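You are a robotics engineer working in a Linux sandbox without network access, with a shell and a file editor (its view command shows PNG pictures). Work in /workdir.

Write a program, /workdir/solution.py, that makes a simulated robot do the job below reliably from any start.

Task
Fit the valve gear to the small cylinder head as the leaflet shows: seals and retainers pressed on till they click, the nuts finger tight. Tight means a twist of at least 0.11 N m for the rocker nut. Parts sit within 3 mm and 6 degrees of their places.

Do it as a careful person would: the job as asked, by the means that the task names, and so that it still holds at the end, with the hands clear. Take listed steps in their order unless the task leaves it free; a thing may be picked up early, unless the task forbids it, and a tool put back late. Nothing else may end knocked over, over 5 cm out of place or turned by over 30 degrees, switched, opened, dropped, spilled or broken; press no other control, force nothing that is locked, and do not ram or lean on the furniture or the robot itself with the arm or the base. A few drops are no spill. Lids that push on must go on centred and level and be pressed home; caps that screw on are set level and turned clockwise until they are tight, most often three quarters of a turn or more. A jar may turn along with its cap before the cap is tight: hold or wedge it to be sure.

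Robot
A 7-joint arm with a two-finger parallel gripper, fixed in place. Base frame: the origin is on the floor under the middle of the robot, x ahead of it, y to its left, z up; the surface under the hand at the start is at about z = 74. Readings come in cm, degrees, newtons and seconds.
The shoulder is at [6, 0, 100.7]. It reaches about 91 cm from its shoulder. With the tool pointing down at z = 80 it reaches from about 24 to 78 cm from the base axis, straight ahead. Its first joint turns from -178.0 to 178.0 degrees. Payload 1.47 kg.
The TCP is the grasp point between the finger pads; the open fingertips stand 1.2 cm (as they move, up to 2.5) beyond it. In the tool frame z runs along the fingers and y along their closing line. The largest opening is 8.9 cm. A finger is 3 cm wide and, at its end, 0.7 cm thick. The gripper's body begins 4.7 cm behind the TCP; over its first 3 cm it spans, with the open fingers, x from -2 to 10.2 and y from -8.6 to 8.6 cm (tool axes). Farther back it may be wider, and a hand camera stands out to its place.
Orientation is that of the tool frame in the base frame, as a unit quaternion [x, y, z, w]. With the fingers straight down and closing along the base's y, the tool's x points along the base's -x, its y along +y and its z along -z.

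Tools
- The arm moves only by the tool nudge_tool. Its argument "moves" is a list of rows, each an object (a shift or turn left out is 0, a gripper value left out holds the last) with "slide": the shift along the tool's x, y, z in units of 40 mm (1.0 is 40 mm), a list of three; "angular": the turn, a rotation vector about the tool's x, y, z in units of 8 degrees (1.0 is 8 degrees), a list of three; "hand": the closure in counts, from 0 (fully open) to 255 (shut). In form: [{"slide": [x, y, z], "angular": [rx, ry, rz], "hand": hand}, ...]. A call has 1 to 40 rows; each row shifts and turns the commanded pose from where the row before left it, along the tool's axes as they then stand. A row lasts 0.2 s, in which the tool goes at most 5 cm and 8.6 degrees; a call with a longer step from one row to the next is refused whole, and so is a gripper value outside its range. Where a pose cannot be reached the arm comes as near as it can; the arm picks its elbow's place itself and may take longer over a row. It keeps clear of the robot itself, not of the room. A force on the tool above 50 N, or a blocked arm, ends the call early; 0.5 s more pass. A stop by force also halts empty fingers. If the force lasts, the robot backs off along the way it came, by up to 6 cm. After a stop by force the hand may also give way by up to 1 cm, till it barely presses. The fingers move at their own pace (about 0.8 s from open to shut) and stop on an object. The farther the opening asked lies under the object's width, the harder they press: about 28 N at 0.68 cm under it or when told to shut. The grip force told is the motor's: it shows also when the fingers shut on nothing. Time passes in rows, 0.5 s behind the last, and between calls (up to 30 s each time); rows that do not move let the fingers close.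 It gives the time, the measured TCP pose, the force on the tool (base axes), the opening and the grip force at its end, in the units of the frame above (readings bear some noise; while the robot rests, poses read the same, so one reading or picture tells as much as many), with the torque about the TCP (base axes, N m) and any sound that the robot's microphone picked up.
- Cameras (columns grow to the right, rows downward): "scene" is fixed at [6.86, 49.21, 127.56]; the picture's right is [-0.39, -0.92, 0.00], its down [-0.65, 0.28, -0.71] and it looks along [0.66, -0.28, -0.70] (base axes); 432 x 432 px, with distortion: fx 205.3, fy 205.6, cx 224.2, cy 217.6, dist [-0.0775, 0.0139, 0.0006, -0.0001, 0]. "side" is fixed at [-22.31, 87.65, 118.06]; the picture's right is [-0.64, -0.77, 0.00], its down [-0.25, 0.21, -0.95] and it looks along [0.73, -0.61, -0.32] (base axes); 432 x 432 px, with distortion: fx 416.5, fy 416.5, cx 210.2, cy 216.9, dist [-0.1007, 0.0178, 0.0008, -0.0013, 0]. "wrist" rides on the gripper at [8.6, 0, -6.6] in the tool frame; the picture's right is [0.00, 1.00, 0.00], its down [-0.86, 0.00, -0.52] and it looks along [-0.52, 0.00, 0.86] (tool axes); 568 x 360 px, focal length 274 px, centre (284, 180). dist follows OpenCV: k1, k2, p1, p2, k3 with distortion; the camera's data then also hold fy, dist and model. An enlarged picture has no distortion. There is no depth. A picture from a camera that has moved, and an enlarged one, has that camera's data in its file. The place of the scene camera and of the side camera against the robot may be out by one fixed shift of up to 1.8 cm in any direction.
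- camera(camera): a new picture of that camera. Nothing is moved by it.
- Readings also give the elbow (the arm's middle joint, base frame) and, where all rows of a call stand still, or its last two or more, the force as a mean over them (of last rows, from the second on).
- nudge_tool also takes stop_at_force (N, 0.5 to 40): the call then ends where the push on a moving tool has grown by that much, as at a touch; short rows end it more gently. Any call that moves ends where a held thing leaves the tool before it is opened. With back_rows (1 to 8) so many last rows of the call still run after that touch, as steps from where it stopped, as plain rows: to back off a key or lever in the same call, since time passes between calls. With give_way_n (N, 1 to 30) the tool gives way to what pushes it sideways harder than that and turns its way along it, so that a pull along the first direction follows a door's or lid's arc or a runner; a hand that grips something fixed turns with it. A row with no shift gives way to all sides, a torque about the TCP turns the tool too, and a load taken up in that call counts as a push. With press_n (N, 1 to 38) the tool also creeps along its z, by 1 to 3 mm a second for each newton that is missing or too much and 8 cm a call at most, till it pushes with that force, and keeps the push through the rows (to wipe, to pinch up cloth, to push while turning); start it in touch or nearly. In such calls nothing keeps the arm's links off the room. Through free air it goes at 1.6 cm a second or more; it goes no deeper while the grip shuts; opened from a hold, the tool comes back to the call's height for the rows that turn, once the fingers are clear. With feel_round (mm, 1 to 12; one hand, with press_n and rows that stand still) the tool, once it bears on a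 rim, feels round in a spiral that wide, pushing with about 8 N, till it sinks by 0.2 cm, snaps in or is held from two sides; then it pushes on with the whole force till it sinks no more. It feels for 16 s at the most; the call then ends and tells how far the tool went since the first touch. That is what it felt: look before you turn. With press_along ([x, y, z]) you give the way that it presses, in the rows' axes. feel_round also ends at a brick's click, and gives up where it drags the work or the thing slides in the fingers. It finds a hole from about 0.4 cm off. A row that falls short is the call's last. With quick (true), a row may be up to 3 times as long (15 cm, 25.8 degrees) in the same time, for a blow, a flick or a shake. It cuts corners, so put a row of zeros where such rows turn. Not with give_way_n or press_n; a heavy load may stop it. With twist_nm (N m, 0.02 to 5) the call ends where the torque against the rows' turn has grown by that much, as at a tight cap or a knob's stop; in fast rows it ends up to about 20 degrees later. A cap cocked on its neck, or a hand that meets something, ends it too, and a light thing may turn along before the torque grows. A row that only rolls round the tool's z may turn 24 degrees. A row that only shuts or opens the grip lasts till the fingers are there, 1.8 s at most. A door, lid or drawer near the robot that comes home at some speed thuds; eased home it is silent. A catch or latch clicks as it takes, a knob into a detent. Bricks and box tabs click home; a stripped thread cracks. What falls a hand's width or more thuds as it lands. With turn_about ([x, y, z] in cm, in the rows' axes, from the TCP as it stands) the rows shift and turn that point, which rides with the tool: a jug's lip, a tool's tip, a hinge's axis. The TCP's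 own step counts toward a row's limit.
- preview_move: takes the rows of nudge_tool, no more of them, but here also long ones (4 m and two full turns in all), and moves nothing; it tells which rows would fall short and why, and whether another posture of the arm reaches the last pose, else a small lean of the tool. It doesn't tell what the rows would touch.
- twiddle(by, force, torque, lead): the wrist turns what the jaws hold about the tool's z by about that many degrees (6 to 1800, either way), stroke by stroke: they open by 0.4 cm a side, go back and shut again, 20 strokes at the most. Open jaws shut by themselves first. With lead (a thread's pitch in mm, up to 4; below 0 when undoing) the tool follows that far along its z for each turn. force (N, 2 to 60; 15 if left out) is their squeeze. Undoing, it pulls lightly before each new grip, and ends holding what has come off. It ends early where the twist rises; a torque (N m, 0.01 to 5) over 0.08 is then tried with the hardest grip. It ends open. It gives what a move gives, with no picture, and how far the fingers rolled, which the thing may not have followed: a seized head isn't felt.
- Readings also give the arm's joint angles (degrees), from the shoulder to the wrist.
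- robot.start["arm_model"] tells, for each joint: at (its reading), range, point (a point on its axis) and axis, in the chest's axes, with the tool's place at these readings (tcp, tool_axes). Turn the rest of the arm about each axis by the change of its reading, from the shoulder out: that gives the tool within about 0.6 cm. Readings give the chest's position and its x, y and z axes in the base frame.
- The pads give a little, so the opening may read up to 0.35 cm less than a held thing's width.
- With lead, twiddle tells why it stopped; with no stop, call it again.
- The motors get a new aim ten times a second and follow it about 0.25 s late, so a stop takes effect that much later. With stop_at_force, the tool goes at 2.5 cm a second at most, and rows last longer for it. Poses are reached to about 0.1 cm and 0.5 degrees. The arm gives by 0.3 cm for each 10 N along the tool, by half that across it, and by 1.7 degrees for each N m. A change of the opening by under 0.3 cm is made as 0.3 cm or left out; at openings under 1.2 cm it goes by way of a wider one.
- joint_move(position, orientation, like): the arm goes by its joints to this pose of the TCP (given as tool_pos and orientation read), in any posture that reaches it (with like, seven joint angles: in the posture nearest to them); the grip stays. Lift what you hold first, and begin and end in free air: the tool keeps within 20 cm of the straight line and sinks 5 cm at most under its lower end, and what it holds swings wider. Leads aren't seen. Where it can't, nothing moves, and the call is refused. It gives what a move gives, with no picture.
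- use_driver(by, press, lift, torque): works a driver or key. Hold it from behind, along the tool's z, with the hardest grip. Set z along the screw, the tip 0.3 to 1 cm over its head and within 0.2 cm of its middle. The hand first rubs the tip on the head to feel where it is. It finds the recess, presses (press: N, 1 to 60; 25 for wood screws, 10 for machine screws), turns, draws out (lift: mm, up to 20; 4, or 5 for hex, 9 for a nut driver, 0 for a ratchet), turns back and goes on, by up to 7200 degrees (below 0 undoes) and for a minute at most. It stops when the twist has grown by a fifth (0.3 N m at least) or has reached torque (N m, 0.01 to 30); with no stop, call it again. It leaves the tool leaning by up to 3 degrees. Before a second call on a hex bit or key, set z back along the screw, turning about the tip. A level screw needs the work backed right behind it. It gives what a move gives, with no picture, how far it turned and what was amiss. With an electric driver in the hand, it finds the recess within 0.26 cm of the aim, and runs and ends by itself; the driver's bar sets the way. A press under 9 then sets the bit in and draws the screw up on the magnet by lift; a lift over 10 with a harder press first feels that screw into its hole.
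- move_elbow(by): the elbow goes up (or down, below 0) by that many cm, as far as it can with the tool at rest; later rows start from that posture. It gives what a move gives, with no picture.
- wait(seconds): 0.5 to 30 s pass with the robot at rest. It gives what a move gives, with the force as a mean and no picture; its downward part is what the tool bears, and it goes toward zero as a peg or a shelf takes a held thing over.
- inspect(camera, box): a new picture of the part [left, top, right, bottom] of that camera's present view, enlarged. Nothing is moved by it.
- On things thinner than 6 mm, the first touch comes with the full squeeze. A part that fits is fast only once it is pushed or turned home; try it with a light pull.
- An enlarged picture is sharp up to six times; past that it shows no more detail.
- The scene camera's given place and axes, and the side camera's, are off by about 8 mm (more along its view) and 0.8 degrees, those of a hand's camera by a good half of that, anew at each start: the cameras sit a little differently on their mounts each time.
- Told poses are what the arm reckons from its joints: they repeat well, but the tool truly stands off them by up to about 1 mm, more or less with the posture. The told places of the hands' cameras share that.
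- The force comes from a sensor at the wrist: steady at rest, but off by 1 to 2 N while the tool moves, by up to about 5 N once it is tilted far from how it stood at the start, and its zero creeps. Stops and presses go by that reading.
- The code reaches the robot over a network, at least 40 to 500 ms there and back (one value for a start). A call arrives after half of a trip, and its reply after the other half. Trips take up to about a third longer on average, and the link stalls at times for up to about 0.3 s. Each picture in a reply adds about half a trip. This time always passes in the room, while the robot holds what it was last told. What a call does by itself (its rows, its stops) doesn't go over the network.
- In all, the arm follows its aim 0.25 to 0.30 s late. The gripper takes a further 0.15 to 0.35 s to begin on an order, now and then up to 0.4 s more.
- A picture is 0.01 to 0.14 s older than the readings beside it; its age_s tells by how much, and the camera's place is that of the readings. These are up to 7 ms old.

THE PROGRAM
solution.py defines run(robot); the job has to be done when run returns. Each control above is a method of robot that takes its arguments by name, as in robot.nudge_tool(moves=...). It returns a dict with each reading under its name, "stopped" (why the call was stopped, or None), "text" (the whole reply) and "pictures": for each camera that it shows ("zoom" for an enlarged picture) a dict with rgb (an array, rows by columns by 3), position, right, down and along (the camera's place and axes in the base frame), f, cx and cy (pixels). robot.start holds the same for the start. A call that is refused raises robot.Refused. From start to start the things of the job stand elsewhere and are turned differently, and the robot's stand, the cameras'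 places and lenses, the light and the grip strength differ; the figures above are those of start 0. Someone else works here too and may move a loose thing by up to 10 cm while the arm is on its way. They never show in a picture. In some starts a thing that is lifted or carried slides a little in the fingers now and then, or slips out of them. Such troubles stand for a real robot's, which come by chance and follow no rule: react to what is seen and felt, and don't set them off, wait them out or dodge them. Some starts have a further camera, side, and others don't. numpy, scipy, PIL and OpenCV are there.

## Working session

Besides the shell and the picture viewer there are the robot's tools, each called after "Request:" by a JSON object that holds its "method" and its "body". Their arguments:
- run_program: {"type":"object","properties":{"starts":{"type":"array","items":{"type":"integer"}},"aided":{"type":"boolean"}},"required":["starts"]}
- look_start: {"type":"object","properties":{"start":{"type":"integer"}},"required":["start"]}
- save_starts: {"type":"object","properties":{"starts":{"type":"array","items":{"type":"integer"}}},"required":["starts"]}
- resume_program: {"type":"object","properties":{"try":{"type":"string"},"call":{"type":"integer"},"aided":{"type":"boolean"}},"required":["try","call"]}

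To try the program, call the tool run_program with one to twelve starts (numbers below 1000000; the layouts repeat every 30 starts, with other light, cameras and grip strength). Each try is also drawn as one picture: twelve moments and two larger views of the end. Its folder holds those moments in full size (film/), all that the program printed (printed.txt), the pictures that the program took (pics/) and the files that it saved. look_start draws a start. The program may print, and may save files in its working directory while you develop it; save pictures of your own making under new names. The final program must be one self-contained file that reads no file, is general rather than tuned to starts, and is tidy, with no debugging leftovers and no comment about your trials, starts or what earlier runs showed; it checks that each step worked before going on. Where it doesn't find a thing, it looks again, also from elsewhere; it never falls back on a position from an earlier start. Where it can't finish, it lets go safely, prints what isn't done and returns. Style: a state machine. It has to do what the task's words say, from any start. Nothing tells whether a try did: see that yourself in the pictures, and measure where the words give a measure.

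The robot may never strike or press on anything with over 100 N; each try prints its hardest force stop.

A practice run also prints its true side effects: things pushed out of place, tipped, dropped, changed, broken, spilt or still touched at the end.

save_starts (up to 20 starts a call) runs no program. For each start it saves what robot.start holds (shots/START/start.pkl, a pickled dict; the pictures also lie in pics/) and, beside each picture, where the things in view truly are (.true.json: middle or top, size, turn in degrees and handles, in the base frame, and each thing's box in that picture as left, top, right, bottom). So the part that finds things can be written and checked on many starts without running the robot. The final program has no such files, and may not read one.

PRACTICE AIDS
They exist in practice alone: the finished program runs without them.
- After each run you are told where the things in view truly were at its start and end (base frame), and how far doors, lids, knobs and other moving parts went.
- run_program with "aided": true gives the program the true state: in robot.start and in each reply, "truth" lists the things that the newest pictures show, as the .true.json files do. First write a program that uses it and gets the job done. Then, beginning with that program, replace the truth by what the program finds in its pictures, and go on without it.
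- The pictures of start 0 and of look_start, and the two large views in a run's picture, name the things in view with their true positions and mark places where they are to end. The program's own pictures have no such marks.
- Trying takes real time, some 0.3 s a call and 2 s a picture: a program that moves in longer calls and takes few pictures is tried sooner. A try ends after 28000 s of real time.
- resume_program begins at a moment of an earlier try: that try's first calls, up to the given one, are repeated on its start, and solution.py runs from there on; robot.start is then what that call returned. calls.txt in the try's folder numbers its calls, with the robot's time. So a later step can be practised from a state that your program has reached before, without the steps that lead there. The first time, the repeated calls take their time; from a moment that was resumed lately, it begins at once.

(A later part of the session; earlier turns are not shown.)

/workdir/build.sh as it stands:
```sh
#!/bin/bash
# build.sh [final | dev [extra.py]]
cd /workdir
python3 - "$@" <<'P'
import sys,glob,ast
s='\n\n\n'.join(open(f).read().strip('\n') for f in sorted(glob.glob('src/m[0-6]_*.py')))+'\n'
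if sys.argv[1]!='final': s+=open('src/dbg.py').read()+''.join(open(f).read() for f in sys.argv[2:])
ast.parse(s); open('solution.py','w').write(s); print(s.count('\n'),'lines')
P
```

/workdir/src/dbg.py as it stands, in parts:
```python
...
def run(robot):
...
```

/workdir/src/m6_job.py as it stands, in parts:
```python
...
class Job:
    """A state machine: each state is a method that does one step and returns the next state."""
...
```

```bash
cd /workdir && cut -c1-250 runs/021_start0/log.txt | grep -v "    pic" | head -150
```

```text
== find_head c0 step0 looks0
    c1 t1.1 nudge p[ 36.88  16.51 111.97] w8.88 F[-0.3, -0.1, -0.2] 
    c2 t5.0 joint p[ 41.5   18.97 122.29] w8.88 F[0.1, -0.2, 0.0] {'dq': 0}
    fit_head (array([50.35, 19.68, 80.97]), 0.15, 'shift', array([-0.1 , -0.03,  0.42]), [12]) 
== survey c6 step0 looks0
    c7 t11.1 joint p[-10.73 -29.99  39.51] w8.88 F[0.1, 0.0, -0.1] {'dq': 1}
    c14 t18.6 joint p[ -7.72 -15.57  39.08] w8.88 F[-0.1, 0.0, -0.1] {'dq': 0}
    c15 t20.3 joint p[-10.73   0.06  39.54] w8.88 F[-0.3, 0.5, 0.2] {'dq': 1}
    c22 t28.8 joint p[-10.63  29.89  39.57] w8.88 F[0.0, 0.2, -0.2] {'dq': 1}
    c29 t37.5 joint p[-9.63  0.07 39.  ] w8.88 F[-0.1, 0.3, -0.2] {'dq': 1}
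    c32 t42.2 joint p[-1.52 -2.6  24.06] w8.88 F[-0.1, 0.2, 0.1] {'dq': 1}
    c35 t47.5 joint p[ 3.   -0.02 24.03] w8.88 F[-0.2, 0.1, -0.2] {'dq': 3}
    c38 t52.9 joint p[-1.51  2.66 24.03] w8.88 F[0.1, -0.1, -0.1] {'dq': 9}
    fit_head (array([49.98, 19.98, 80.55]), -0.08, 'shift', array([-0.37,  0.3 , -0.41]), [12, 12, 12, 12, 10, 12, 10, 12]) [-0.08 -0.16  0.35 -0.4  -0.43  0.14]
    scene -21.1 (np.float64(-60.8), np.float64(60.80000000000001)) ['tray/up at[-4.97 28.09 -0.28] yaw-0 mf0.18 tr0', 'tray/up at[ -5.01 -27.9    0.23] yaw-0 mf0.11 tr0'] leaflet/up at[ 17.28 -12.81   0.04] yaw7 mf0.10 tr0 [2, 2, 4, 4, 4, 4]
== choose c40 step0 looks0
== examine c40 step0 looks0
    part green seal/up at[-18.74  -4.5   -0.  ] yaw0 mf0.06 tr0
    c41 t58.5 joint p[-19.61 -10.32  15.03] w8.88 F[0.1, 0.1, 0.0] {'dq': 0}
    sees rocker arm/up at[-12.36  -7.52   0.  ] yaw82 mf0.02 tr0; green seal/up at[-18.61  -4.48  -0.  ] yaw0 mf0.03 tr0
    plan tilt0 yaw-1 r30 w1.55 held[0.   0.   2.64] None
    truth rocker arm [ 6.13 -3.73  0.13] -8.0 0 [74.0, 75.6]
== pick c43 step0 looks1
    c44 t62.6 nudge{'hand': 2.85} p[-19.63 -10.28  15.06] w2.92 F[0.0, 0.2, -0.2] 
    c45 t65.5 joint p[-18.58  -4.44   5.12] w2.92 F[-0.2, 0.1, -0.3] {'dq': 0}
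    find_top green seal shift(tool)[ 0.09 -0.01  0.  ] strength 2.83
    c48 t68.5 nudge p[-18.58  -4.46   5.1 ] w2.92 F[-0.2, 0.0, 0.0] 
    c49 t73.0 nudge{'stop_at_force': 6.0} p[-18.62  -4.45  -3.89] w2.92 F[0.1, 0.2, 0.1] 
    c50 t74.5 nudge{'hand': 0.0} p[-18.63  -4.45  -3.88] w1.56 F[0.2, 0.4, 0.1] 
    c51 t76.0 nudge p[-18.68  -4.5    5.15] w1.56 F[0.2, 0.4, 0.1] 
== bring c51 step0 looks1
    c52 t78.6 joint p[-2.66 -8.63 13.48] w1.56 F[0.0, 0.2, -0.1] {'dq': 3}
    c53 t80.7 nudge p[-2.61 -8.71  9.47] w1.56 F[-0.1, 0.2, -0.2] 
    fit_head (array([50.01, 19.96, 80.58]), -0.12, 'shift', array([ 0.03, -0.02,  0.03]), [7]) 
    find_top green seal shift(tool)[-0.09 -0.05  0.  ] strength 2.23
== thread c57 step0 looks1
    c58 t85.5 nudge p[-2.5  -8.73  9.  ] w1.56 F[-0.1, 0.1, -0.1] 
    c59 t90.1 nudge{'stop_at_force': 6.0} p[-2.48 -8.71  3.77] w1.56 F[-1.2, -0.4, 3.0] 
    c60 t91.5 nudge{'hand': 2.85} p[-2.5  -8.71  3.65] w2.84 F[0.1, 0.1, -0.1] 
== feel_seat c60 step0 looks1
    c61 t92.6 nudge p[-2.52 -8.78  5.64] w2.84 F[0.1, 0.2, 0.0] 
    c62 t93.9 nudge p[-2.58 -8.74  5.65] w2.84 F[0.1, 0.2, -0.2] 
    c63 t95.3 nudge{'hand': 0.8} p[-2.58 -8.75  5.65] w0.72 F[0.1, 0.3, -0.1] 
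    c64 t97.9 nudge{'stop_at_force': 6.0} p[-2.55 -8.73  5.  ] w0.72 F[-0.2, 0.1, 0.9] {'stop': 'stopped in row 8: the force on the tool changed by as much as was asked; the commanded pose now lies on the ro'}
    c65 t100.8 nudge{'press_n': 26} p[-2.53 -8.69  4.87] w0.76 F[-12.0, -3.2, 25.3] {'heard': 'snap'}
    c66 t101.8 nudge p[-2.59 -8.7   6.08] w0.72 F[-0.1, 0.1, 0.2] 
    c67 t103.7 nudge{'hand': 3.0} p[-2.57 -8.7   6.09] w3.0 F[0.0, 0.2, 0.2] 
    c68 t105.2 nudge p[-2.64 -8.7  13.58] w3.0 F[-0.2, -0.1, -0.3] 
== choose c69 step1 looks0
== examine c69 step1 looks0
    part yellow seal/up at[12.46 15.92  0.  ] yaw0 mf0.04 tr0
    c70 t108.1 joint p[ 7.36 12.88 14.98] w3.0 F[0.1, 0.6, 0.0] {'dq': 0}
    sees yellow seal/up at[12.46 15.96  0.  ] yaw0 mf0.03 tr0; spring/up at[ 9.31 25.54 -0.  ] yaw0 mf0.07 tr0
    plan tilt0 yaw-2 r67 w1.55 held[0.   0.   2.64] None
    truth stem seal [-0.06 -0.02  0.02] 154.0 0 [74.0, 75.3]
== pick c72 step1 looks1
    c73 t111.2 nudge{'hand': 2.85} p[ 7.45 12.77 15.04] w3.0 F[-0.1, 0.1, 0.0] 
    c74 t113.1 joint p[12.48 15.95  5.03] w3.0 F[-0.1, 0.0, 0.2] {'dq': 0}
    find_top yellow seal shift(tool)[ 0.03 -0.01  0.  ] strength 2.59
    c77 t116.2 nudge p[12.35 16.    5.03] w3.0 F[-0.3, 0.0, 0.1] 
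    c78 t120.7 nudge{'stop_at_force': 6.0} p[12.4  16.02 -3.98] w3.0 F[0.0, 0.2, 0.0] 
    c79 t122.4 nudge{'hand': 0.0} p[12.39 16.02 -3.97] w1.56 F[0.1, 0.1, 0.0] 
    c80 t124.1 nudge p[12.44 16.02  5.12] w1.56 F[-0.2, 0.2, 0.0] 
== bring c80 step1 looks1
    c81 t125.5 joint p[12.38 16.08 14.32] w1.56 F[0.3, 0.0, -0.4] {'dq': 0}
    c82 t127.9 joint p[-2.6  -2.94 14.39] w1.56 F[0.2, 0.2, 0.1] {'dq': 4}
    c83 t129.0 joint p[-2.56 -2.92 13.44] w1.56 F[-0.2, -0.1, 0.0] {'dq': 4}
    c84 t130.3 nudge p[-2.58 -2.89  9.46] w1.56 F[0.1, 0.2, 0.0] 
    fit_head (array([50.01, 19.99, 80.57]), -0.08, 'shift', array([ 0.01,  0.03, -0.02]), [11]) 
    find_top yellow seal shift(tool)[-0.06 -0.04  0.  ] strength 2.26
== thread c88 step1 looks1
    c89 t135.2 nudge p[-2.56 -2.94  9.05] w1.56 F[0.1, 0.1, 0.2] 
    c90 t137.7 nudge{'stop_at_force': 6.0} p[-2.53 -2.92  7.36] w1.56 F[-0.3, -0.3, 0.4] {'stop': 'stopped in row 8: the force on the tool changed by as much as was asked; the commanded pose now lies on the ro'}
    c91 t141.7 nudge{'press_n': 10, 'feel_round': 2} p[-2.56 -2.92  3.73] w1.56 F[-0.3, 0.1, 1.2] {'the tool went since the first touch': [0.0, 0.0, -3.54], 'stop': 'stopped in row 10: it sank and bears again, or is held from two sides; the commanded
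    c92 t142.8 nudge p[-2.55 -2.91  4.05] w1.56 F[0.0, 0.2, -0.2] 
    c94 t145.4 nudge{'stop_at_force': 6.0} p[-2.54 -2.91  3.75] w1.56 F[-1.0, -0.4, 2.9] 
    c95 t147.1 nudge{'hand': 2.85} p[-2.55 -2.92  3.63] w2.84 F[-0.1, 0.1, 0.1] 
== feel_seat c95 step1 looks1
    c96 t148.2 nudge p[-2.59 -2.92  5.64] w2.84 F[0.0, 0.0, -0.1] 
    c97 t149.2 nudge p[-2.58 -2.91  5.63] w2.84 F[0.0, 0.0, -0.1] 
    c98 t150.7 nudge{'hand': 0.8} p[-2.58 -2.91  5.63] w0.72 F[0.0, 0.0, -0.2] 
    c99 t152.8 nudge{'stop_at_force': 6.0} p[-2.55 -2.9   5.02] w0.72 F[-0.2, -0.1, 0.5] {'stop': 'stopped in row 6: the force on the tool changed by as much as was asked; the commanded pose now lies on the ro'}
    c100 t155.8 nudge{'press_n': 26} p[-2.53 -2.88  4.89] w0.8 F[-12.5, -5.1, 27.2] {'heard': 'snap'}
    c101 t156.9 nudge p[-2.48 -2.87  6.06] w0.72 F[-0.1, 0.0, -0.2] 
    c102 t158.5 nudge{'hand': 3.0} p[-2.49 -2.87  6.04] w3.0 F[-0.1, -0.1, -0.1] 
    c103 t160.0 nudge p[-2.57 -2.92 13.51] w3.0 F[0.0, 0.0, -0.2] 
== choose c104 step2 looks0
== examine c104 step2 looks0
    part yellow seal/down at[10.56 40.95  0.  ] yaw0 mf0.03 tr0
    c105 t163.9 joint p[ 6.58 36.58 15.01] w3.0 F[-0.1, 0.1, -0.2] {'dq': 0}
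    sees yellow seal/up at[10.57 40.97  0.  ] yaw0 mf0.04 tr0
    plan tilt35 yaw-3 r81 w1.55 held[-1.24  0.    2.9 ] -> [12.51 17.74 -3.48] tilt35
    truth stem seal [-0.   -0.04  0.02] -39.0 0 [74.0, 75.3]
== pick c107 step2 looks1
    c108 t168.6 nudge{'hand': 2.85} p[ 6.59 36.54 15.08] w3.0 F[-0.1, 0.0, 0.1] 
    c109 t170.4 joint p[10.05 40.48  5.54] w3.0 F[-0.2, 0.0, -0.1] {'dq': 0}
    c110 t171.5 nudge p[10.06 40.47  5.56] w3.0 F[-0.1, -0.1, 0.1] 
    c111 t175.9 nudge{'stop_at_force': 6.0} p[10.06 40.5  -3.52] w3.0 F[-0.2, 0.1, 0.4] 
    c112 t177.4 nudge{'hand': 0.0} p[10.05 40.5  -3.52] w1.56 F[-0.2, 0.0, 0.1] 
    c113 t179.1 nudge p[10.08 40.42  5.46] w1.56 F[-0.4, 0.0, 0.3] 
== set_down c113 step2 looks1
    c114 t180.5 joint p[10.17 40.37 14.34] w1.56 F[-0.4, -0.1, 0.1] {'dq': 0}
    c115 t183.6 joint p[12.48 17.7  14.41] w1.56 F[0.0, 0.3, 0.0] {'dq': 1}
    c116 t185.1 joint p[12.54 17.72  5.45] w1.56 F[-0.2, 0.0, 0.0] {'dq': 0}
    c117 t189.6 nudge{'stop_at_force': 6.0} p[12.49 17.81 -3.51] w1.56 F[-0.3, -0.2, 0.2] 
    c118 t191.1 nudge{'hand': 2.85} p[12.48 17.81 -3.5 ] w2.84 F[-0.2, -0.1, 0.2] 
    c119 t192.7 nudge p[12.46 17.73  5.32] w2.84 F[-0.2, 0.0, -0.6] 
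== examine c119 step2 looks1
    part yellow seal/up at[12.9 17.2  0. ] yaw0 mf0.00 tr0
    c120 t195.9 joint p[ 7.96 13.96 15.04] w2.84 F[0.0, 0.0, 0.1] {'dq': 1}
    sees yellow seal/up at[12.81 17.25  0.  ] yaw0 mf0.04 tr0; spring/up at[ 9.31 25.54 -0.  ] yaw0 mf0.07 tr0
    plan tilt0 yaw-3 r68 w1.55 held[0.   0.   2.64] None
    truth stem seal [-0.02 -0.01  0.02] -139.0 0 [74.0, 75.3]
== pick c122 step2 looks2
    c123 t198.9 nudge{'hand': 2.85} p[ 7.95 13.96 15.04] w2.84 F[0.0, 0.1, 0.0] 
    c124 t200.9 joint p[12.8  17.27  5.08] w2.84 F[-0.2, -0.1, -0.1] {'dq': 0}
    find_top yellow seal shift(tool)[ 0.05 -0.03  0.  ] strength 2.61
    c127 t203.8 nudge p[12.81 17.26  5.09] w2.84 F[-0.1, 0.0, 0.2] 
    c128 t208.3 nudge{'stop_at_force': 6.0} p[12.8  17.25 -3.93] w2.84 F[0.0, -0.1, 0.1] 
    c129 t210.0 nudge{'hand': 0.0} p[12.8  17.25 -3.94] w1.52 F[-0.1, 0.0, 0.2] 
    c130 t211.7 nudge p[12.79 17.28  5.07] w1.52 F[0.1, 0.1, -0.2] 
== bring c130 step2 looks2
    c131 t213.1 joint p[12.82 17.28 14.39] w1.52 F[-0.2, 0.2, -0.1] {'dq': 1}
    c132 t215.4 joint p[-2.59  2.83 14.41] w1.52 F[-0.1, 0.0, 0.0] {'dq': 3}
    c133 t216.5 joint p[-2.61  2.93 13.43] w1.52 F[-0.2, 0.0, 0.0] {'dq': 2}
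    c134 t217.8 nudge p[-2.56  2.94  9.44] w1.52 F[0.1, -0.1, 0.1] 
    fit_head (array([50.01, 19.97, 80.58]), -0.1, 'shift', array([-0.01, -0.01,  0.02]), [10]) 
    find_top yellow seal shift(tool)[ 0.03 -0.01  0.  ] strength 2.39
== thread c138 step2 looks2
    c139 t222.5 nudge p[-2.64  2.91  9.08] w1.52 F[-0.2, -0.1, 0.1] 
    c140 t227.3 nudge{'stop_at_force': 6.0} p[-2.58  2.93  3.81] w1.52 F[0.0, 0.0, 0.4] {'stop': 'stopped in row 18: the force on the tool changed by as much as was asked; the commanded pose now lies on the r'}
    c141 t228.7 nudge{'hand': 2.85} p[-2.58  2.93  3.81] w2.84 F[-0.3, 0.1, 0.1] 
== feel_seat c141 step2 looks2
    c142 t229.8 nudge p[-2.67  2.89  5.76] w2.84 F[-0.1, 0.1, 0.0] 
    c143 t230.9 nudge p[-2.63  2.86  5.71] w2.84 F[0.0, 0.0, -0.1] 
    c144 t232.4 nudge{'hand': 0.8} p[-2.63  2.86  5.71] w0.88 F[0.0, 0.0, 0.0] 
    c145 t234.9 nudge{'stop_at_force': 6.0} p[-2.53  2.92  5.  ] w0.88 F[-0.6, -0.1, 0.8] {'stop': 'stopped in row 8: the force on the tool changed by as much as was asked; the commanded pose now lies on the ro'}
    c146 t237.8 nudge{'press_n': 26} p[-2.38  2.98  4.87] w0.8 F[-9.4, -4.5, 26.6] {'heard': 'snap'}
    c147 t238.9 nudge p[-2.52  2.93  5.99] w0.8 F[-0.1, 0.0, 0.1] {'stop': 'stopped in row 1: the held thing left the tool; the commanded pose is now the measured one'}
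    c148 t240.4 nudge{'hand': 3.0} p[-2.53  2.93  5.98] w3.0 F[-0.1, 0.0, 0.1] 
    c149 t241.8 nudge p[-2.5   2.93 14.78] w3.0 F[0.0, 0.2, 0.0] 
END 17
```

```bash
cd /workdir && ./build.sh dev
```

```text
1594 lines
```

Request:
{"method": "run_program", "body": {"starts": [0,2,8,13], "aided": true}}

```text
start 0: the program ran to its end; ended at 2116 s after 858 calls; force stops 1, the hardest at 50 N; side effects: none; picture: runs/022_start0/film.png
truly, at the start (base frame, cm): checking spring middle [45.9, 65.3, 76.2], turned 179.0 degrees; rocker arm middle [40.7, -17.3, 75.6], turned -63.0 degrees; checking spring middle [59.3, 45.5, 76.2], turned 45.0 degrees; rocker arm middle [59.6, -6.0, 74.8], turned 48.0 degrees; checking spring middle [34.4, 30.5, 76.2], turned 127.0 degrees; rocker arm middle [37.5, 11.8, 74.8], turned -8.0 degrees; checking spring middle [40.4, 31.5, 76.2], turned 177.0 degrees; rocker arm middle [37.9, -8.7, 75.6], turned 17.0 degrees; stem seal middle [31.7, 51.6, 74.7], turned -170.0 degrees; spring retainer middle [45.0, 56.1, 75.8], turned -90.0 degrees; rocker nut middle [47.1, -24.1, 74.8], turned -164.0 degrees; stem seal middle [60.6, 60.9, 74.7], turned -39.0 degrees; spring retainer middle [45.0, 50.7, 75.8], turned -90.0 degrees; rocker nut middle [67.9, -19.4, 74.8], turned 107.0 degrees; stem seal middle [62.4, 35.9, 74.7], turned 154.0 degrees; spring retainer middle [45.0, 45.3, 75.8], turned -90.0 degrees
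truly, at the end (base frame, cm): checking spring middle [47.5, 28.7, 82.8], turned 122.0 degrees; rocker arm middle [50.6, 22.9, 86.6], turned -90.0 degrees; checking spring middle [47.5, 22.9, 82.8], turned -1.0 degrees; rocker arm middle [50.6, 28.7, 86.6], turned -91.0 degrees; checking spring middle [47.5, 17.1, 82.8], turned 82.0 degrees; rocker arm middle [50.6, 11.3, 86.6], turned -90.0 degrees; checking spring middle [47.5, 11.3, 82.8], turned 162.0 degrees; rocker arm middle [50.6, 17.1, 86.6], turned -90.0 degrees; stem seal middle [47.4, 28.7, 82.3], turned 133.0 degrees; spring retainer middle [47.4, 28.7, 85.1], turned -147.0 degrees; rocker nut middle [51.2, 22.9, 88.4], turned 13.0 degrees; stem seal middle [47.4, 22.9, 82.3], turned -168.0 degrees; spring retainer middle [47.4, 22.9, 85.1], turned -136.0 degrees; rocker nut middle [51.2, 17.1, 88.4], turned 9.0 degrees; stem seal middle [47.4, 17.1, 82.3], turned 126.0 degrees; spring retainer middle [47.4, 17.1, 85.1], turned -133.0 degrees
The valve gear is fitted.
END left 0 calls 858 pics 117 t 2115.7

start 2: the program ran to its end; ended at 278 s after 179 calls; force stops 0; side effects: none; picture: runs/022_start2/film.png
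truly, at the start (base frame, cm): checking spring middle [39.3, 51.2, 76.2], turned -142.0 degrees; rocker arm middle [74.4, 12.1, 74.8], turned -68.0 degrees; checking spring middle [50.0, 37.7, 76.2], turned 53.0 degrees; rocker arm middle [72.1, -13.1, 75.6], turned 131.0 degrees; checking spring middle [23.6, 22.2, 76.2], turned 24.0 degrees; rocker arm middle [52.6, 0.9, 74.8], turned 138.0 degrees; checking spring middle [16.2, 36.8, 77.0], turned -9.0 degrees; rocker arm middle [62.2, -14.0, 75.1], turned -155.0 degrees; stem seal middle [29.4, 51.1, 74.7], turned 142.0 degrees; spring retainer middle [20.4, 43.2, 75.8], turned -45.0 degrees; rocker nut middle [64.3, -3.6, 75.6], turned -180.0 degrees; stem seal middle [37.8, 11.8, 74.7], turned -29.0 degrees; spring retainer middle [24.3, 39.4, 75.8], turned -45.0 degrees; rocker nut middle [75.6, -3.3, 75.6], turned -38.0 degrees; stem seal middle [32.6, 23.6, 74.7], turned -178.0 degrees; spring retainer middle [28.1, 35.6, 75.8], turned -45.0 degrees
truly, at the end (base frame, cm): 
Setback c142: there is no way to the next place
Setback c144: there is no way to the next place
Setback c146: there is no way to the next place
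Setback c148: there is no way to the next place
Setback c150: there is no way to the next place
Setback c152: there is no way to the next place
Setback c154: there is no way to the next place
Setback c156: there is no way to the next place
Setback c158: there is no way to the next place
Setback c160: there is no way to the next place
Setback c162: there is no way to the next place
Setback c164: there is no way to the next place
Stopped, as it met too many setbacks. Not done: green seal 4, spring 1, spring 2, spring 3, spring 4, retainer 1, retainer 2, retainer 3, retainer 4, rocker arm 1, rocker arm 2, rocker arm 3, rocker arm 4, nut 1, nut 2, nut 3, nut 4.
END left 17 calls 167 pics 28 t 277.4

start 8: the program ran to its end; ended at 888 s after 518 calls; force stops 0; side effects: none; picture: runs/022_start8/film.png
truly, at the start (base frame, cm): checking spring middle [-0.4, 54.5, 76.2], turned 1.0 degrees; rocker arm middle [63.7, 28.3, 74.8], turned 91.0 degrees; checking spring middle [27.8, 71.1, 76.2], turned 88.0 degrees; rocker arm middle [80.1, 13.5, 74.8], turned -141.0 degrees; checking spring middle [2.4, 58.7, 76.2], turned -42.0 degrees; rocker arm middle [73.7, 5.8, 74.8], turned -174.0 degrees; checking spring middle [33.7, 25.6, 76.2], turned 19.0 degrees; rocker arm middle [64.5, -7.1, 74.8], turned 105.0 degrees; stem seal middle [16.7, 73.0, 74.7], turned -115.0 degrees; spring retainer middle [13.4, 57.3, 75.8], turned -45.0 degrees; rocker nut middle [45.5, 9.8, 74.8], turned 29.0 degrees; stem seal middle [22.5, 32.7, 74.7], turned -145.0 degrees; spring retainer middle [17.2, 53.5, 75.8], turned -45.0 degrees; rocker nut middle [36.7, 19.8, 74.8], turned -27.0 degrees; stem seal middle [29.7, 70.2, 74.8], turned 133.0 degrees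; spring retainer middle [21.0, 49.7, 75.8], turned -45.0 degrees
truly, at the end (base frame, cm): checking spring middle [34.5, 39.7, 82.8], turned -35.0 degrees; rocker arm middle [63.7, 28.3, 74.8], turned 91.0 degrees; checking spring middle [42.7, 31.5, 82.8], turned 59.0 degrees; rocker arm middle [80.1, 13.5, 74.8], turned -141.0 degrees; checking spring middle [38.6, 35.5, 82.8], turned -87.0 degrees; rocker arm middle [73.7, 5.8, 74.8], turned -174.0 degrees; checking spring middle [46.8, 27.4, 82.8], turned 49.0 degrees; rocker arm middle [64.5, -7.1, 74.8], turned 105.0 degrees; stem seal middle [34.5, 39.7, 82.3], turned -146.0 degrees; spring retainer middle [13.4, 57.3, 75.8], turned -45.0 degrees; rocker nut middle [45.5, 9.8, 74.8], turned 29.0 degrees; stem seal middle [42.7, 31.5, 82.3], turned -160.0 degrees; spring retainer middle [19.9, 52.0, 75.3], turned -154.0 degrees; rocker nut middle [36.7, 19.8, 74.8], turned -27.0 degrees; spring retainer middle [42.7, 31.5, 85.1], turned -44.0 degrees; rocker nut middle [70.5, 22.2, 74.8], turned 34.0 degrees
Setback c147: there is no way to the next place
Setback c431: the retainer is no longer held
Setback c483: there is no way to the next place
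Setback c485: there is no way to the next place
Setback c487: there is no way to the next place
Setback c489: there is no way to the next place
Setback c491: there is no way to the next place
Setback c493: there is no way to the next place
Setback c495: there is no way to the next place
Setback c497: there is no way to the next place
Setback c499: there is no way to the next place
Setback c501: there is no way to the next place
Setback c503: there is no way to the next place
Stopped, as it met too many setbacks. Not done: retainer 3, retainer 4, rocker arm 1, rocker arm 2, rocker arm 3, rocker arm 4, nut 1, nut 2, nut 3, nut 4.
END left 10 calls 506 pics 78 t 887.7

start 13: the program did not end by itself; ended at 21486 s after 13877 calls; force stops 0; side effects: none; picture: runs/022_start13/film.png
truly, at the start (base frame, cm): checking spring middle [34.4, 36.3, 77.0], turned 36.0 degrees; rocker arm middle [75.6, -2.8, 75.0], turned -75.0 degrees; checking spring middle [29.1, 63.9, 76.2], turned -45.0 degrees; rocker arm middle [91.8, -8.4, 74.8], turned 109.0 degrees; checking spring middle [25.0, 45.5, 77.0], turned 75.0 degrees; rocker arm middle [76.4, 19.7, 75.6], turned 157.0 degrees; checking spring middle [49.6, 57.9, 76.2], turned 56.0 degrees; rocker arm middle [83.9, 13.8, 75.6], turned 8.0 degrees; stem seal middle [15.7, 50.2, 74.7], turned 9.0 degrees; spring retainer middle [27.5, 50.3, 75.8], turned -45.0 degrees; rocker nut middle [67.5, 4.3, 74.8], turned -48.0 degrees; stem seal middle [41.6, 26.5, 74.7], turned 123.0 degrees; spring retainer middle [31.3, 46.5, 75.8], turned -45.0 degrees; rocker nut middle [77.3, 12.2, 75.6], turned -145.0 degrees; stem seal middle [36.6, 22.5, 74.7], turned -111.0 degrees; spring retainer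 middle [35.2, 42.6, 75.8], turned -45.0 degrees
truly, at the end (base frame, cm): checking spring middle [60.9, 20.3, 82.8], turned 36.0 degrees; rocker arm middle [51.7, 15.1, 75.3], turned -62.0 degrees; checking spring middle [48.6, 32.6, 82.8], turned -75.0 degrees; rocker arm middle [91.8, -8.4, 74.8], turned 109.0 degrees; checking spring middle [52.8, 28.5, 82.8], turned 60.0 degrees; rocker arm middle [63.2, 22.5, 86.6], turned -45.0 degrees; checking spring middle [56.8, 24.4, 82.8], turned 46.0 degrees; rocker arm middle [55.8, 14.1, 74.8], turned 3.0 degrees; stem seal middle [48.6, 32.6, 82.3], turned -28.0 degrees; spring retainer middle [48.6, 32.6, 85.1], turned -60.0 degrees; rocker nut middle [67.5, 4.3, 74.8], turned -48.0 degrees; stem seal middle [56.8, 24.4, 82.3], turned 108.0 degrees; spring retainer middle [52.7, 28.5, 85.1], turned -45.0 degrees; rocker nut middle [77.3, 12.2, 75.6], turned -134.0 degrees; stem seal middle [52.7, 28.5, 82.3], turned -96.0 degrees; spring retainer middle [56.8, 24.4, 85.1], turned -46.0 degrees
```

```bash
cd /workdir
du -sh runs/022_*; df -h /workdir | tail -1; ls -la --time-style=full-iso runs/022_start0/log.txt runs/022_start8/log.txt runs/022_start2/log.txt; grep -n "^== " runs/022_start13/log.txt | awk '{print $2,$4,$5}' | uniq -c | awk 'NR>150 && NR<200' | tr '\n' ';' ; grep -n "^== " runs/022_start13/log.txt | tail -n 12
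```

```text
58M	runs/022_start0
2.3G	runs/022_start13
18M	runs/022_start2
40M	runs/022_start8
/dev/vda        252G  4.5G   77G   6% /
-rw-r--r-- 1 agent agent 74629 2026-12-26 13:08:52.109139805 +0000 runs/022_start0/log.txt
-rw-r--r-- 1 agent agent 14148 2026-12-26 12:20:47.038338689 +0000 runs/022_start2/log.txt
-rw-r--r-- 1 agent agent 42394 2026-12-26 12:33:16.903266104 +0000 runs/022_start8/log.txt
      1 examine step13 looks30;      1 pick step13 looks31;      1 examine step13 looks31;      1 pick step13 looks32;      1 examine step13 looks32;      1 pick step13 looks33;      1 examine step13 looks33;      1 pick step13 looks34;      1 examine step13 looks34;      1 pick step13 looks35;      1 examine step13 looks35;      1 pick step13 looks36;      1 examine step13 looks36;      1 pick step13 looks37;      1 examine step13 looks37;      1 pick step13 looks38;      1 examine step13 looks38;      1 pick step13 looks39;      1 examine step13 looks39;      1 pick step13 looks40;      1 examine step13 looks40;      1 pick step13 looks41;      1 examine step13 looks41;      1 pick step13 looks42;      1 examine step13 looks42;      1 pick step13 looks43;      1 examine step13 looks43;      1 pick step13 looks44;      1 examine step13 looks44;      1 pick step13 looks45;      1 examine step13 looks45;      1 pick step13 looks46;      1 examine step13 looks46;      1 pick step13 looks47;      1 examine step13 looks47;      1 pick step13 looks48;      1 examine step13 looks48;      1 pick step13 looks49;      1 examine step13 looks49;      1 pick step13 looks50;      1 examine step13 looks50;      1 pick step13 looks51;      1 examine step13 looks51;      1 pick step13 looks52;      1 examine step13 looks52;      1 pick step13 looks53;      1 examine step13 looks53;      1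 pick step13 looks54;      1 examine step13 looks54;21586:== examine c13838 step13 looks1910
21593:== pick c13841 step13 looks1911
21597:== examine c13845 step13 looks1911
21604:== pick c13848 step13 looks1912
21608:== examine c13852 step13 looks1912
21615:== pick c13855 step13 looks1913
21619:== examine c13859 step13 looks1913
21626:== pick c13862 step13 looks1914
21630:== examine c13866 step13 looks1914
21637:== pick c13869 step13 looks1915
21641:== examine c13873 step13 looks1915
21648:== pick c13876 step13 looks1916
```

```bash
cd /workdir && cd runs/022_start13 && python3 - <<'E'
import os,glob,re
for f in glob.glob('v*.pkl'):
    if int(f[1:-4])>130: os.remove(f)
p=sorted(glob.glob('pics/*'),key=os.path.getmtime)
for f in p[260:]: os.remove(f)
E
du -sh .; head -n 1300 log.txt > l2 && mv l2 log.txt; cd /workdir; cat > lg.sh <<'E'
#!/bin/bash
# lg.sh run from_call to_call  : log excerpt
awk -v a=$2 -v b=$3 '{ if (match($0,/ c[0-9]+ /)) {c=substr($0,RSTART+2,RLENGTH-3)+0} if (c>=a && c<=b) print }' /workdir/runs/$1/log.txt | sed -e 's/stopped in row/row/; s/the force on the tool changed by as much.*/FORCE/; s/stop_at_force/saf/; s/the tool went since the first touch/went/' -e "s/{'dq': [0-9]}//; s/  */ /g" | cut -c1-${4:-210}
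E
chmod +x lg.sh; grep -n "step13 looks[0-9]$" runs/022_start13/log.txt | head -30 | awk '{print $2,$3}' | tr '\n' ' '; ./lg.sh 022_start2 120 146
```

```text
87M	.
choose c449 examine c449 pick c452 set_down c458 examine c462 pick c465 choose c474 examine c474 pick c477 set_down c483 examine c489 pick c492 examine c496 pick c499 examine c503 pick c506 examine c510 pick c513 examine c517 pick c520 examine c524 pick c527 examine c531 == thread c121 step2 looks1
 c122 t185.9 nudge p[-2.57 2.81 9.01] w1.52 F[0.0, -0.1, 0.0] 
 c123 t190.3 nudge{'saf': 6.0} p[-2.5 2.9 3.77] w1.52 F[-0.2, -0.1, 2.2] 
 c124 t192.0 nudge{'hand': 2.85} p[-2.5 2.88 3.67] w2.83 F[0.0, -0.4, 0.0] 
== feel_seat c124 step2 looks1
 c125 t193.0 nudge p[-2.57 2.86 5.64] w2.83 F[-0.2, -0.2, -0.4] 
 c126 t194.1 nudge p[-2.56 2.87 5.71] w2.83 F[-0.1, -0.3, -0.2] 
 c127 t195.5 nudge{'hand': 0.8} p[-2.56 2.87 5.71] w0.88 F[0.0, -0.1, -0.1] 
 c128 t197.9 nudge{'saf': 6.0} p[-2.53 2.91 5.03] w0.88 F[-0.1, -0.6, 1.2] {'stop': 'row 8: FORCE
 c129 t200.7 nudge{'press_n': 26} p[-2.47 2.85 4.89] w0.81 F[-8.9, -5.7, 26.1] {'heard': 'snap'}
 c130 t201.8 nudge p[-2.6 2.89 5.92] w0.75 F[-0.2, -0.5, 0.1] 
 c131 t203.4 nudge{'hand': 3.0} p[-2.57 2.88 5.94] w2.96 F[-0.2, -0.5, 0.0] 
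 c132 t205.0 nudge p[-2.64 2.91 13.39] w2.96 F[0.0, -0.4, -0.4] 
== choose c133 step3 looks0
== examine c133 step3 looks0
 part green seal/down at[ 6.96 35.31 -0. ] yaw0 mf0.02 tr0
 c134 t208.8 joint p[ 1.44 33.17 15.06] w2.96 F[0.2, -0.5, -0.2] 
 pic28 half7.0
 sees green seal/down at[ 6.98 35.36 0. ] yaw0 mf0.02 tr0; spring/up at[14. 28.44 -0. ] yaw0 mf0.03 tr0
 plan tilt50 yaw-21 r55 w1.55 held[-0.45 0. 1.91] -> [ 1.32 51.37 -3.49] tilt-35
 truth stem seal [-0.01 0. 0.02] 142.0 180 [74.0, 75.4]
== pick c136 step3 looks1
 c137 t212.6 nudge{'hand': 2.85} p[ 1.38 33.27 15.07] w2.96 F[0.3, -0.2, -0.4] 
 c138 t216.3 joint p[ 5.8 35.4 5.38] w2.96 F[0.2, -0.6, -0.5] 
 c139 t217.3 nudge p[ 5.81 35.38 5.41] w2.96 F[0.3, -0.7, -0.4] 
 c140 t221.8 nudge{'saf': 6.0} p[ 5.8 35.4 -3.55] w2.96 F[0.0, -0.7, -0.3] 
 c141 t223.5 nudge{'hand': 0.0} p[ 5.79 35.38 -3.56] w1.56 F[0.0, -0.7, -0.5] 
 c142 t225.1 nudge p[ 5.74 35.34 5.44] w1.56 F[0.1, -0.7, -0.7] 
== set_down c142 step3 looks1
 REFUSED joint_move it found no way there; nothing moved
 SETBACK there is no way to the next place
== recover c142 step3 looks1
 c143 t230.4 nudge{'saf': 15} p[ 5.79 35.31 15.74] w1.56 F[0.0, -0.5, -0.6] 
== put_back c144 step3 looks3
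== set_down c144 step3 looks3
 REFUSED joint_move it found no way there; nothing moved
 SETBACK there is no way to the next place
== recover c144 step3 looks3
 c145 t233.3 nudge{'saf': 15} p[ 5.79 35.31 16.74] w1.56 F[-0.2, -0.7, -0.5] 
== put_back c146 step3 looks5
== set_down c146 step3 looks5
 REFUSED joint_move it found no way there; nothing moved
 SETBACK there is no way to the next place
== recover c146 step3 looks5
```

```bash
cd /workdir && ./lg.sh 022_start13 449 503; echo; grep -B4 -A1 REFUSED runs/022_start8/log.txt | cut -c1-170 | head -24; grep -c REFUSED runs/022_*/log.txt
```

```text
== choose c449 step13 looks0
== examine c449 step13 looks0
 part rocker arm/up at[ 9.5 -28.98 0.79] yaw99 mf0.06 tr0
 c450 t745.1 joint p[ 4.57 -25.67 15.99] w2.96 F[-0.3, 0.1, 0.2] 
 pic69 half7.0
 sees rocker arm/up at[ 9.54 -29.01 0.8 ] yaw98 mf0.03 tr0; nut/side at[ 4.27 -37.19 0.79] yaw-14 mf0.10 tr0; nut/side at[ 3.44 -25.99 0.79] yaw143 mf0.09 tr0
 plan tilt20 yaw-2 r79 w7.4 held[-0.77 -0.67 2.33] -> [-13.29 -17.12 -4.08] tilt20
 truth rocker arm [ 0.12 -0.62 -0. ] 8.0 0 [74.8, 76.4]
== pick c452 step13 looks1
 c453 t749.3 nudge{'hand': 8.7} p[ 4.54 -25.64 16.05] w8.73 F[0.2, -0.2, 0.2] 
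 c454 t751.0 joint p[ 8.94 -29.49 5.71] w8.73 F[0.4, -0.2, 0.1] 
 c455 t752.0 nudge p[ 8.94 -29.5 5.8 ] w8.73 F[0.3, -0.2, 0.4] 
 c456 t756.5 nudge{'saf': 6.0} p[ 8.96 -29.54 -3.3 ] w8.73 F[-0.1, 0.1, 0.3] 
 c457 t758.5 nudge{'hand': 0.0} p[ 9.01 -29.56 -3.22] w7.48 F[0.0, -0.3, 0.5] 
 c458 t760.0 nudge p[ 9. -29.48 5.68] w7.48 F[0.0, -0.6, -0.1] 
== set_down c458 step13 looks1
 c459 t762.8 joint p[-13.31 -17.17 4.97] w7.48 F[0.4, -0.1, 0.2] 
 c460 t767.2 nudge{'saf': 6.0} p[-13.27 -17.22 -4.02] w7.48 F[0.1, -0.2, 0.2] 
 c461 t768.7 nudge{'hand': 8.7} p[-13.27 -17.22 -4.02] w8.67 F[0.0, -0.2, 0.6] 
 c462 t770.2 nudge p[-13.32 -17.16 5. ] w8.67 F[-0.1, 0.0, 0.2] 
== examine c462 step13 looks1
 part rocker arm/up at[-12.8 -16.7 0. ] yaw0 mf0.00 tr0
 c463 t771.9 joint p[-17.57 -13.16 15.22] w8.67 F[0.3, -0.3, 0.2] 
 pic70 half7.0
 sees rocker arm/up at[-12.74 -16.69 0.01] yaw98 mf0.03 tr0
 plan tilt0 yaw-90 r54 w2.15 held[0. 0. 2.79] None
 truth rocker arm [ 0.09 -0.59 -0.01] 8.0 0 [74.0, 75.6]
== pick c465 step13 looks2
 c466 t775.6 nudge{'hand': 3.45} p[-17.56 -13.18 15.22] w3.45 F[0.1, -0.2, 0.5] 
 c467 t778.5 joint p[-12.82 -16.72 5.26] w3.45 F[0.0, -0.3, 0.3] 
 pic71 half5.7
 find_top rocker arm shift(tool)[ 0.13 -0.02 0. ] strength 1.77
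 c470 t781.5 nudge p[-12.83 -16.77 5.26] w3.45 F[0.4, -0.1, 0.0] 
 c471 t785.9 nudge{'saf': 6.0} p[-12.84 -16.79 -3.7 ] w3.45 F[0.1, -0.2, 0.2] 
 c472 t787.6 nudge{'hand': 0.0} p[-12.86 -16.78 -3.73] w0.0 F[0.3, -0.3, 0.2] 
 c473 t789.2 nudge{'hand': 3.45} p[-12.86 -16.78 -3.73] w3.48 F[0.2, -0.2, 0.2] 
 c474 t790.7 nudge p[-12.89 -16.74 5.29] w3.48 F[0.3, 0.0, 0.3] 
== choose c474 step13 looks2
== examine c474 step13 looks2
 part rocker arm/side at[ -8.79 -35.96 -0. ] yaw-72 mf0.07 tr0
 c475 t793.6 joint p[-12.79 -31.64 15.49] w3.48 F[0.2, -0.4, 0.3] 
 pic72 half7.0
 sees rocker arm/side at[ -8.77 -35.98 0. ] yaw-72 mf0.05 tr0
 plan tilt40 yaw21 r69 w7.4 held[0.32 0.67 2.09] -> [-12.91 -7.99 -4.1 ] tilt-35
 truth rocker arm [-0.16 0.65 -0.05] -75.0 90 [73.6, 76.4]
== pick c477 step13 looks3
 c478 t797.3 nudge{'hand': 8.7} p[-12.78 -31.62 15.49] w8.73 F[0.3, -0.3, 0.4] 
 c479 t799.5 joint p[ -9.26 -35.08 4.98] w8.73 F[-0.2, -0.9, 0.7] 
 c480 t800.5 nudge p[ -9.25 -35.07 4.97] w8.73 F[-0.2, -0.6, 0.5] 
 c481 t805.0 nudge{'saf': 6.0} p[ -9.23 -35.02 -3.95] w8.73 F[0.0, -0.4, 0.6] 
 c482 t807.0 nudge{'hand': 0.0} p[ -9.25 -35.02 -3.96] w7.6 F[-0.3, -0.5, 0.6] 
 c483 t808.5 nudge p[ -9.38 -35.02 5.04] w7.6 F[0.2, -0.3, 0.1] 
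== set_down c483 step13 looks3
 c484 t810.7 joint p[ -9.4 -35.07 14.42] w7.6 F[-0.3, -0.4, 0.1] 
 c485 t814.2 joint p[-12.94 -7.98 14.41] w7.6 F[0.1, -0.3, -0.8] 
 c486 t815.6 joint p[-12.92 -8.01 4.8 ] w7.6 F[-0.2, -0.2, -0.9] 
 c487 t820.0 nudge{'saf': 6.0} p[-12.87 -8.05 -2.81] w7.6 F[-0.2, -0.4, -0.7] {'stop': 'row 18: FORCE
 c488 t821.5 nudge{'hand': 8.7} p[-12.95 -8.01 -2.79] w8.76 F[-0.2, -0.4, -0.3] 
 c489 t823.2 nudge p[-12.92 -8.04 6.27] w8.76 F[-0.3, -0.3, -0.4] 
== examine c489 step13 looks3
 part rocker arm/up at[-12.8 -6.7 0. ] yaw0 mf0.00 tr0
 c490 t825.3 joint p[-18.12 -3.98 15.15] w8.76 F[0.6, -0.2, 0.3] 
 pic73 half7.0
 sees rocker arm/up at[-12.8 -6.7 0. ] yaw0 mf0.00 tr0; rocker arm/up at[-10.01 -8.96 0. ] yaw93 mf0.03 tr0
 plan tilt0 yaw-17 r48 w2.15 held[0. 0. 2.79] None
 truth rocker arm [-0.51 0.69 0.5 ] -62.0 15 [73.7, 76.9]
== pick c492 step13 looks4
 c493 t829.9 nudge{'hand': 3.45} p[-18.1 -4. 15.15] w3.48 F[0.0, -0.1, 0.3] 
 c494 t831.6 joint p[-12.84 -6.68 5.25] w3.48 F[0.5, -0.3, 0.4] 
 pic74 half5.7
== examine c496 step13 looks4
 part rocker arm/up at[-12.8 -6.7 0. ] yaw0 mf0.00 tr1
 c497 t836.4 joint p[-18.1 -3.92 15.14] w3.48 F[0.2, -0.2, 0.4] 
 pic75 half7.0
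 sees rocker arm/up at[-12.8 -6.7 0. ] yaw0 mf0.00 tr1; rocker arm/up at[-10.01 -8.96 0. ] yaw93 mf0.03 tr0
 plan tilt0 yaw-17 r48 w2.15 held[0. 0. 2.79] None
 truth rocker arm [-0.51 0.69 0.5 ] -62.0 15 [73.7, 76.9]
== pick c499 step13 looks5
 c500 t840.2 nudge{'hand': 3.45} p[-18.09 -3.92 15.13] w3.48 F[0.3, -0.3, 0.2] 
 c501 t842.7 joint p[-12.98 -6.65 5.3 ] w3.48 F[0.3, -0.2, 0.4] 
 pic76 half5.7
== examine c503 step13 looks5
 part rocker arm/up at[-12.8 -6.7 0. ] yaw0 mf0.00 tr2

    c145 t255.7 nudge{'stop_at_force': 6.0} p[14.6  33.53 -3.47] w2.86 F[-0.1, -0.4, -0.5] 
    c146 t257.4 nudge{'hand': 0.0} p[14.58 33.53 -3.46] w1.53 F[0.1, -0.6, -0.6] 
    c147 t259.0 nudge p[14.53 33.54  5.55] w1.53 F[-0.2, -0.5, -0.3] 
== set_down c147 step2 looks4
    REFUSED joint_move it found no way there; nothing moved
  SETBACK there is no way to the next place
--
    c481 t834.7 nudge{'stop_at_force': 6.0} p[-4.56 28.93 -2.94] w4.01 F[-1.1, 0.8, -0.2] 
    c482 t836.3 nudge{'hand': 0.0} p[-4.56 28.93 -2.94] w2.69 F[-0.9, 0.8, -0.2] 
    c483 t837.8 nudge p[-4.59 28.85  6.05] w2.69 F[-1.2, 1.3, -0.8] 
== set_down c483 step10 looks4
    REFUSED joint_move it found no way there; nothing moved
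  SETBACK there is no way to the next place
== recover c483 step10 looks4
    c484 t843.0 nudge{'stop_at_force': 15} p[-4.57 28.89 15.8 ] w2.69 F[-0.9, 0.7, -0.6] 
== put_back c485 step10 looks6
== set_down c485 step10 looks6
    REFUSED joint_move it found no way there; nothing moved
  SETBACK there is no way to the next place
== recover c485 step10 looks6
    c486 t846.2 nudge{'stop_at_force': 15} p[-4.55 28.94 16.77] w2.69 F[-1.0, 1.2, -0.6] 
== put_back c487 step10 looks8
== set_down c487 step10 looks8
    REFUSED joint_move it found no way there; nothing moved
runs/022_start0/log.txt:0
runs/022_start13/log.txt:0
runs/022_start2/log.txt:12
runs/022_start8/log.txt:12
```

```bash
cd /workdir && ./lg.sh 022_start8 415 483 170 | grep -v " pic"
```

```text
 c415 t735.1 nudge{'saf': 6.0} p[-2.76 -2.85 7.69] w1.16 F[-0.6, 0.1, 0.5] {'stop': 'row 7: FORCE
 c416 t738.0 nudge{'press_n': 26} p[-2.76 -2.86 7.58] w1.19 F[-9.8, -8.9, 27.3] {'heard': 'snap'}
 c417 t739.1 nudge p[-2.82 -2.76 8.56] w1.16 F[-0.7, 0.4, -0.3] 
 c418 t740.6 nudge{'hand': 3.0} p[-2.82 -2.76 8.57] w2.96 F[-0.7, 0.5, -0.2] 
 c419 t741.9 nudge p[-2.81 -2.87 13.3 ] w2.96 F[-0.5, 0.2, -0.1] 
== choose c420 step10 looks0
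== examine c420 step10 looks0
 part retainer/up at[-5. 30.73 1.27] yaw0 mf0.02 tr0
 c421 t745.1 joint p[-10.03 27.53 16.12] w2.96 F[-0.5, -0.1, -0.1] 
 sees retainer/up at[-5.02 36.12 1.27] yaw0 mf0.02 tr0; retainer/up at[-5.01 30.71 1.27] yaw0 mf0.02 tr0
 plan tilt0 yaw27 r55 w2.7 held[0. 0. 2.68] None
 truth spring retainer [ 0.03 -0.05 0.08] -45.0 0 [75.3, 76.2]
 c424 t748.6 nudge{'hand': 4.0} p[-9.98 27.49 16.11] w3.94 F[-0.5, 0.2, -0.1] 
 c425 t750.2 joint p[-4.99 30.71 6.47] w3.94 F[-0.6, -0.1, -0.1] 
 find_top retainer shift(tool)[0. 0. 0.] strength 2.80
 c428 t753.3 nudge p[-5.03 30.72 6.42] w3.94 F[-0.4, 0.1, -0.1] 
 c429 t757.8 nudge{'saf': 6.0} p[-5.05 30.68 -2.64] w3.94 F[-0.4, 0.3, -0.1] 
 c430 t759.3 nudge{'hand': 0.0} p[-5.05 30.68 -2.61] w2.69 F[-0.3, 0.3, 0.3] 
 c431 t760.9 nudge p[-5.01 30.72 6.44] w2.24 F[-0.7, 0.3, -0.1] 
 SETBACK the retainer is no longer held
== recover c431 step10 looks1
 c432 t762.6 nudge{'hand': 3.0} p[-5.03 30.7 6.42] w2.99 F[-0.7, 0.3, -0.1] 
 c433 t767.2 nudge{'saf': 15} p[-5.08 30.7 15.88] w2.99 F[-0.7, 0.3, -0.2] 
== survey c434 step10 looks3
 c435 t770.8 joint p[ 8.1 -7.58 27.26] w2.99 F[-0.5, -0.2, 0.4] 
 c436 t773.5 joint p[-10.57 -44.89 39.55] w2.99 F[-0.4, 0.2, 0.3] 
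 c443 t782.2 joint p[-10.69 -15.02 39.52] w2.99 F[-0.6, 0.4, -0.2] 
 c450 t789.6 joint p[-10.68 -0.03 39.51] w2.99 F[-0.5, 0.6, -0.1] 
 c457 t797.0 joint p[-10.64 15. 39.59] w2.99 F[-0.7, 0.0, 0.1] 
 c464 t804.9 joint p[-10.71 45.05 39.54] w2.99 F[-0.8, 0.2, -0.3] 
 c471 t813.1 joint p[-4.05 21.28 42.12] w2.99 F[-0.3, 0.0, -0.2] 
 c472 t814.9 joint p[-9.65 0.12 38.97] w2.99 F[-0.6, 0.0, -0.3] 
 fit_head (array([42.46, 35.37, 80.54]), 45.0, 'shift', array([-0. , -0.02, 0. ]), [7, 12, 12, 12, 7, 11, 12]) 
 scene -21.1 (np.float64(-60.8), np.float64(60.80000000000001)) ['tray/up at[ -5.01 -28.01 0.12] yaw45 mf0.11 tr0', 'tray/up at[-5.03 28.06 -0.24] yaw45 mf0.10 tr0'] leaf
== choose c474 step10 looks3
== examine c474 step10 looks3
 part retainer/down at[-4.26 27.74 0.8 ] yaw0 mf0.05 tr0
 c475 t821.1 joint p[-9.33 24.77 15.73] w2.99 F[-0.6, 0.3, -0.1] 
 sees retainer/up at[-5.04 36.13 1.27] yaw0 mf0.03 tr0; retainer/down at[-4.24 27.84 0.8 ] yaw0 mf0.01 tr0
 plan tilt55 yaw-106 r54 w2.7 held[-0.9 0. 2.07] -> [-15.04 50.71 -3.49] tilt-35
 truth spring retainer [ 0.02 -0.06 0.05] -154.0 180 [74.8, 75.7]
 c478 t825.4 nudge{'hand': 4.0} p[-9.31 24.75 15.64] w4.01 F[-0.2, 0.0, -0.1] 
 c479 t829.1 joint p[-4.54 28.92 6.06] w4.01 F[-1.0, 0.9, -0.3] 
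 c480 t830.2 nudge p[-4.54 28.98 6.08] w4.01 F[-1.0, 0.5, -0.1] 
 c481 t834.7 nudge{'saf': 6.0} p[-4.56 28.93 -2.94] w4.01 F[-1.1, 0.8, -0.2] 
 c482 t836.3 nudge{'hand': 0.0} p[-4.56 28.93 -2.94] w2.69 F[-0.9, 0.8, -0.2] 
 c483 t837.8 nudge p[-4.59 28.85 6.05] w2.69 F[-1.2, 1.3, -0.8] 
== set_down c483 step10 looks4
 REFUSED joint_move it found no way there; nothing moved
 SETBACK there is no way to the next place
== recover c483 step10 looks4
```

```bash
cd /workdir && cat > tb.py <<'E'
import re,sys,os,collections
d=f'/workdir/runs/{sys.argv[1]}'
T=collections.Counter(); N=collections.Counter(); st=None; last=0; marks=[]
for l in open(d+'/log.txt'):
    m=re.match(r'== (\w+)',l)
    if m: st=m[1]; N[st]+=1
    m=re.match(r'\s+c\d+ t([\d.]+)',l)
    if m: t=float(m[1]); T[st]+=t-last; last=t
    m=re.match(r'\s+pic(\d+)',l)
    if m and os.path.exists(f'{d}/v{int(m[1]):03d}.pkl'): marks.append((last,os.path.getmtime(f'{d}/v{int(m[1]):03d}.pkl')))
print({k:(N[k],round(v)) for k,v in T.items()})
print([(round(a),round(b-marks[0][1])) for a,b in marks[::10]])
E
python3 tb.py 022_start0; grep -n "above 50\|50 N\|limit" runs/022_start0/log.txt | cut -c1-250; grep -o "'stop': '[^']*" runs/022_start0/log.txt | sed 's/in row [0-9]*//' | sort | uniq -c; grep -n "tighten" runs/022_start0/log.txt
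```

```text
{'find_head': (1, 5), 'survey': (1, 48), 'examine': (33, 104), 'pick': (32, 518), 'bring': (20, 117), 'thread': (20, 273), 'feel_seat': (20, 255), 'set_down': (11, 130), 'tighten': (4, 652), 'check_rockers': (1, 13)}
[(5, 0), (29, 30), (134, 144), (308, 361), (446, 525), (596, 708), (728, 927), (867, 1106), (975, 1241), (1090, 1413), (1382, 1839), (1899, 2729)]
172:    c154 t282.2 nudge{'press_n': 26} p[-2.62  2.82  4.89] w0.76 F[-0.7, -0.2, 0.7] {'heard': 'snap', 'stop': 'stopped in row 6: the force on the tool passed its limit at 50 N (the readings are from after the stop); the c'}
      4 'stop': 'stopped : it sank and bears again, or is held from two sides; the commanded pose is now the measured 
      7 'stop': 'stopped : the force on the tool changed by as much as was asked; the commanded pose now lies on the r
     26 'stop': 'stopped : the force on the tool changed by as much as was asked; the commanded pose now lies on the ro
      1 'stop': 'stopped : the force on the tool passed its limit at 50 N (the readings are from after the stop); the c
      4 'stop': 'the twist at the wrist rose to the torque asked for
829:== tighten c670 step16 looks2
888:== tighten c714 step17 looks2
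969:== tighten c774 step18 looks3
1050:== tighten c834 step19 looks3
```

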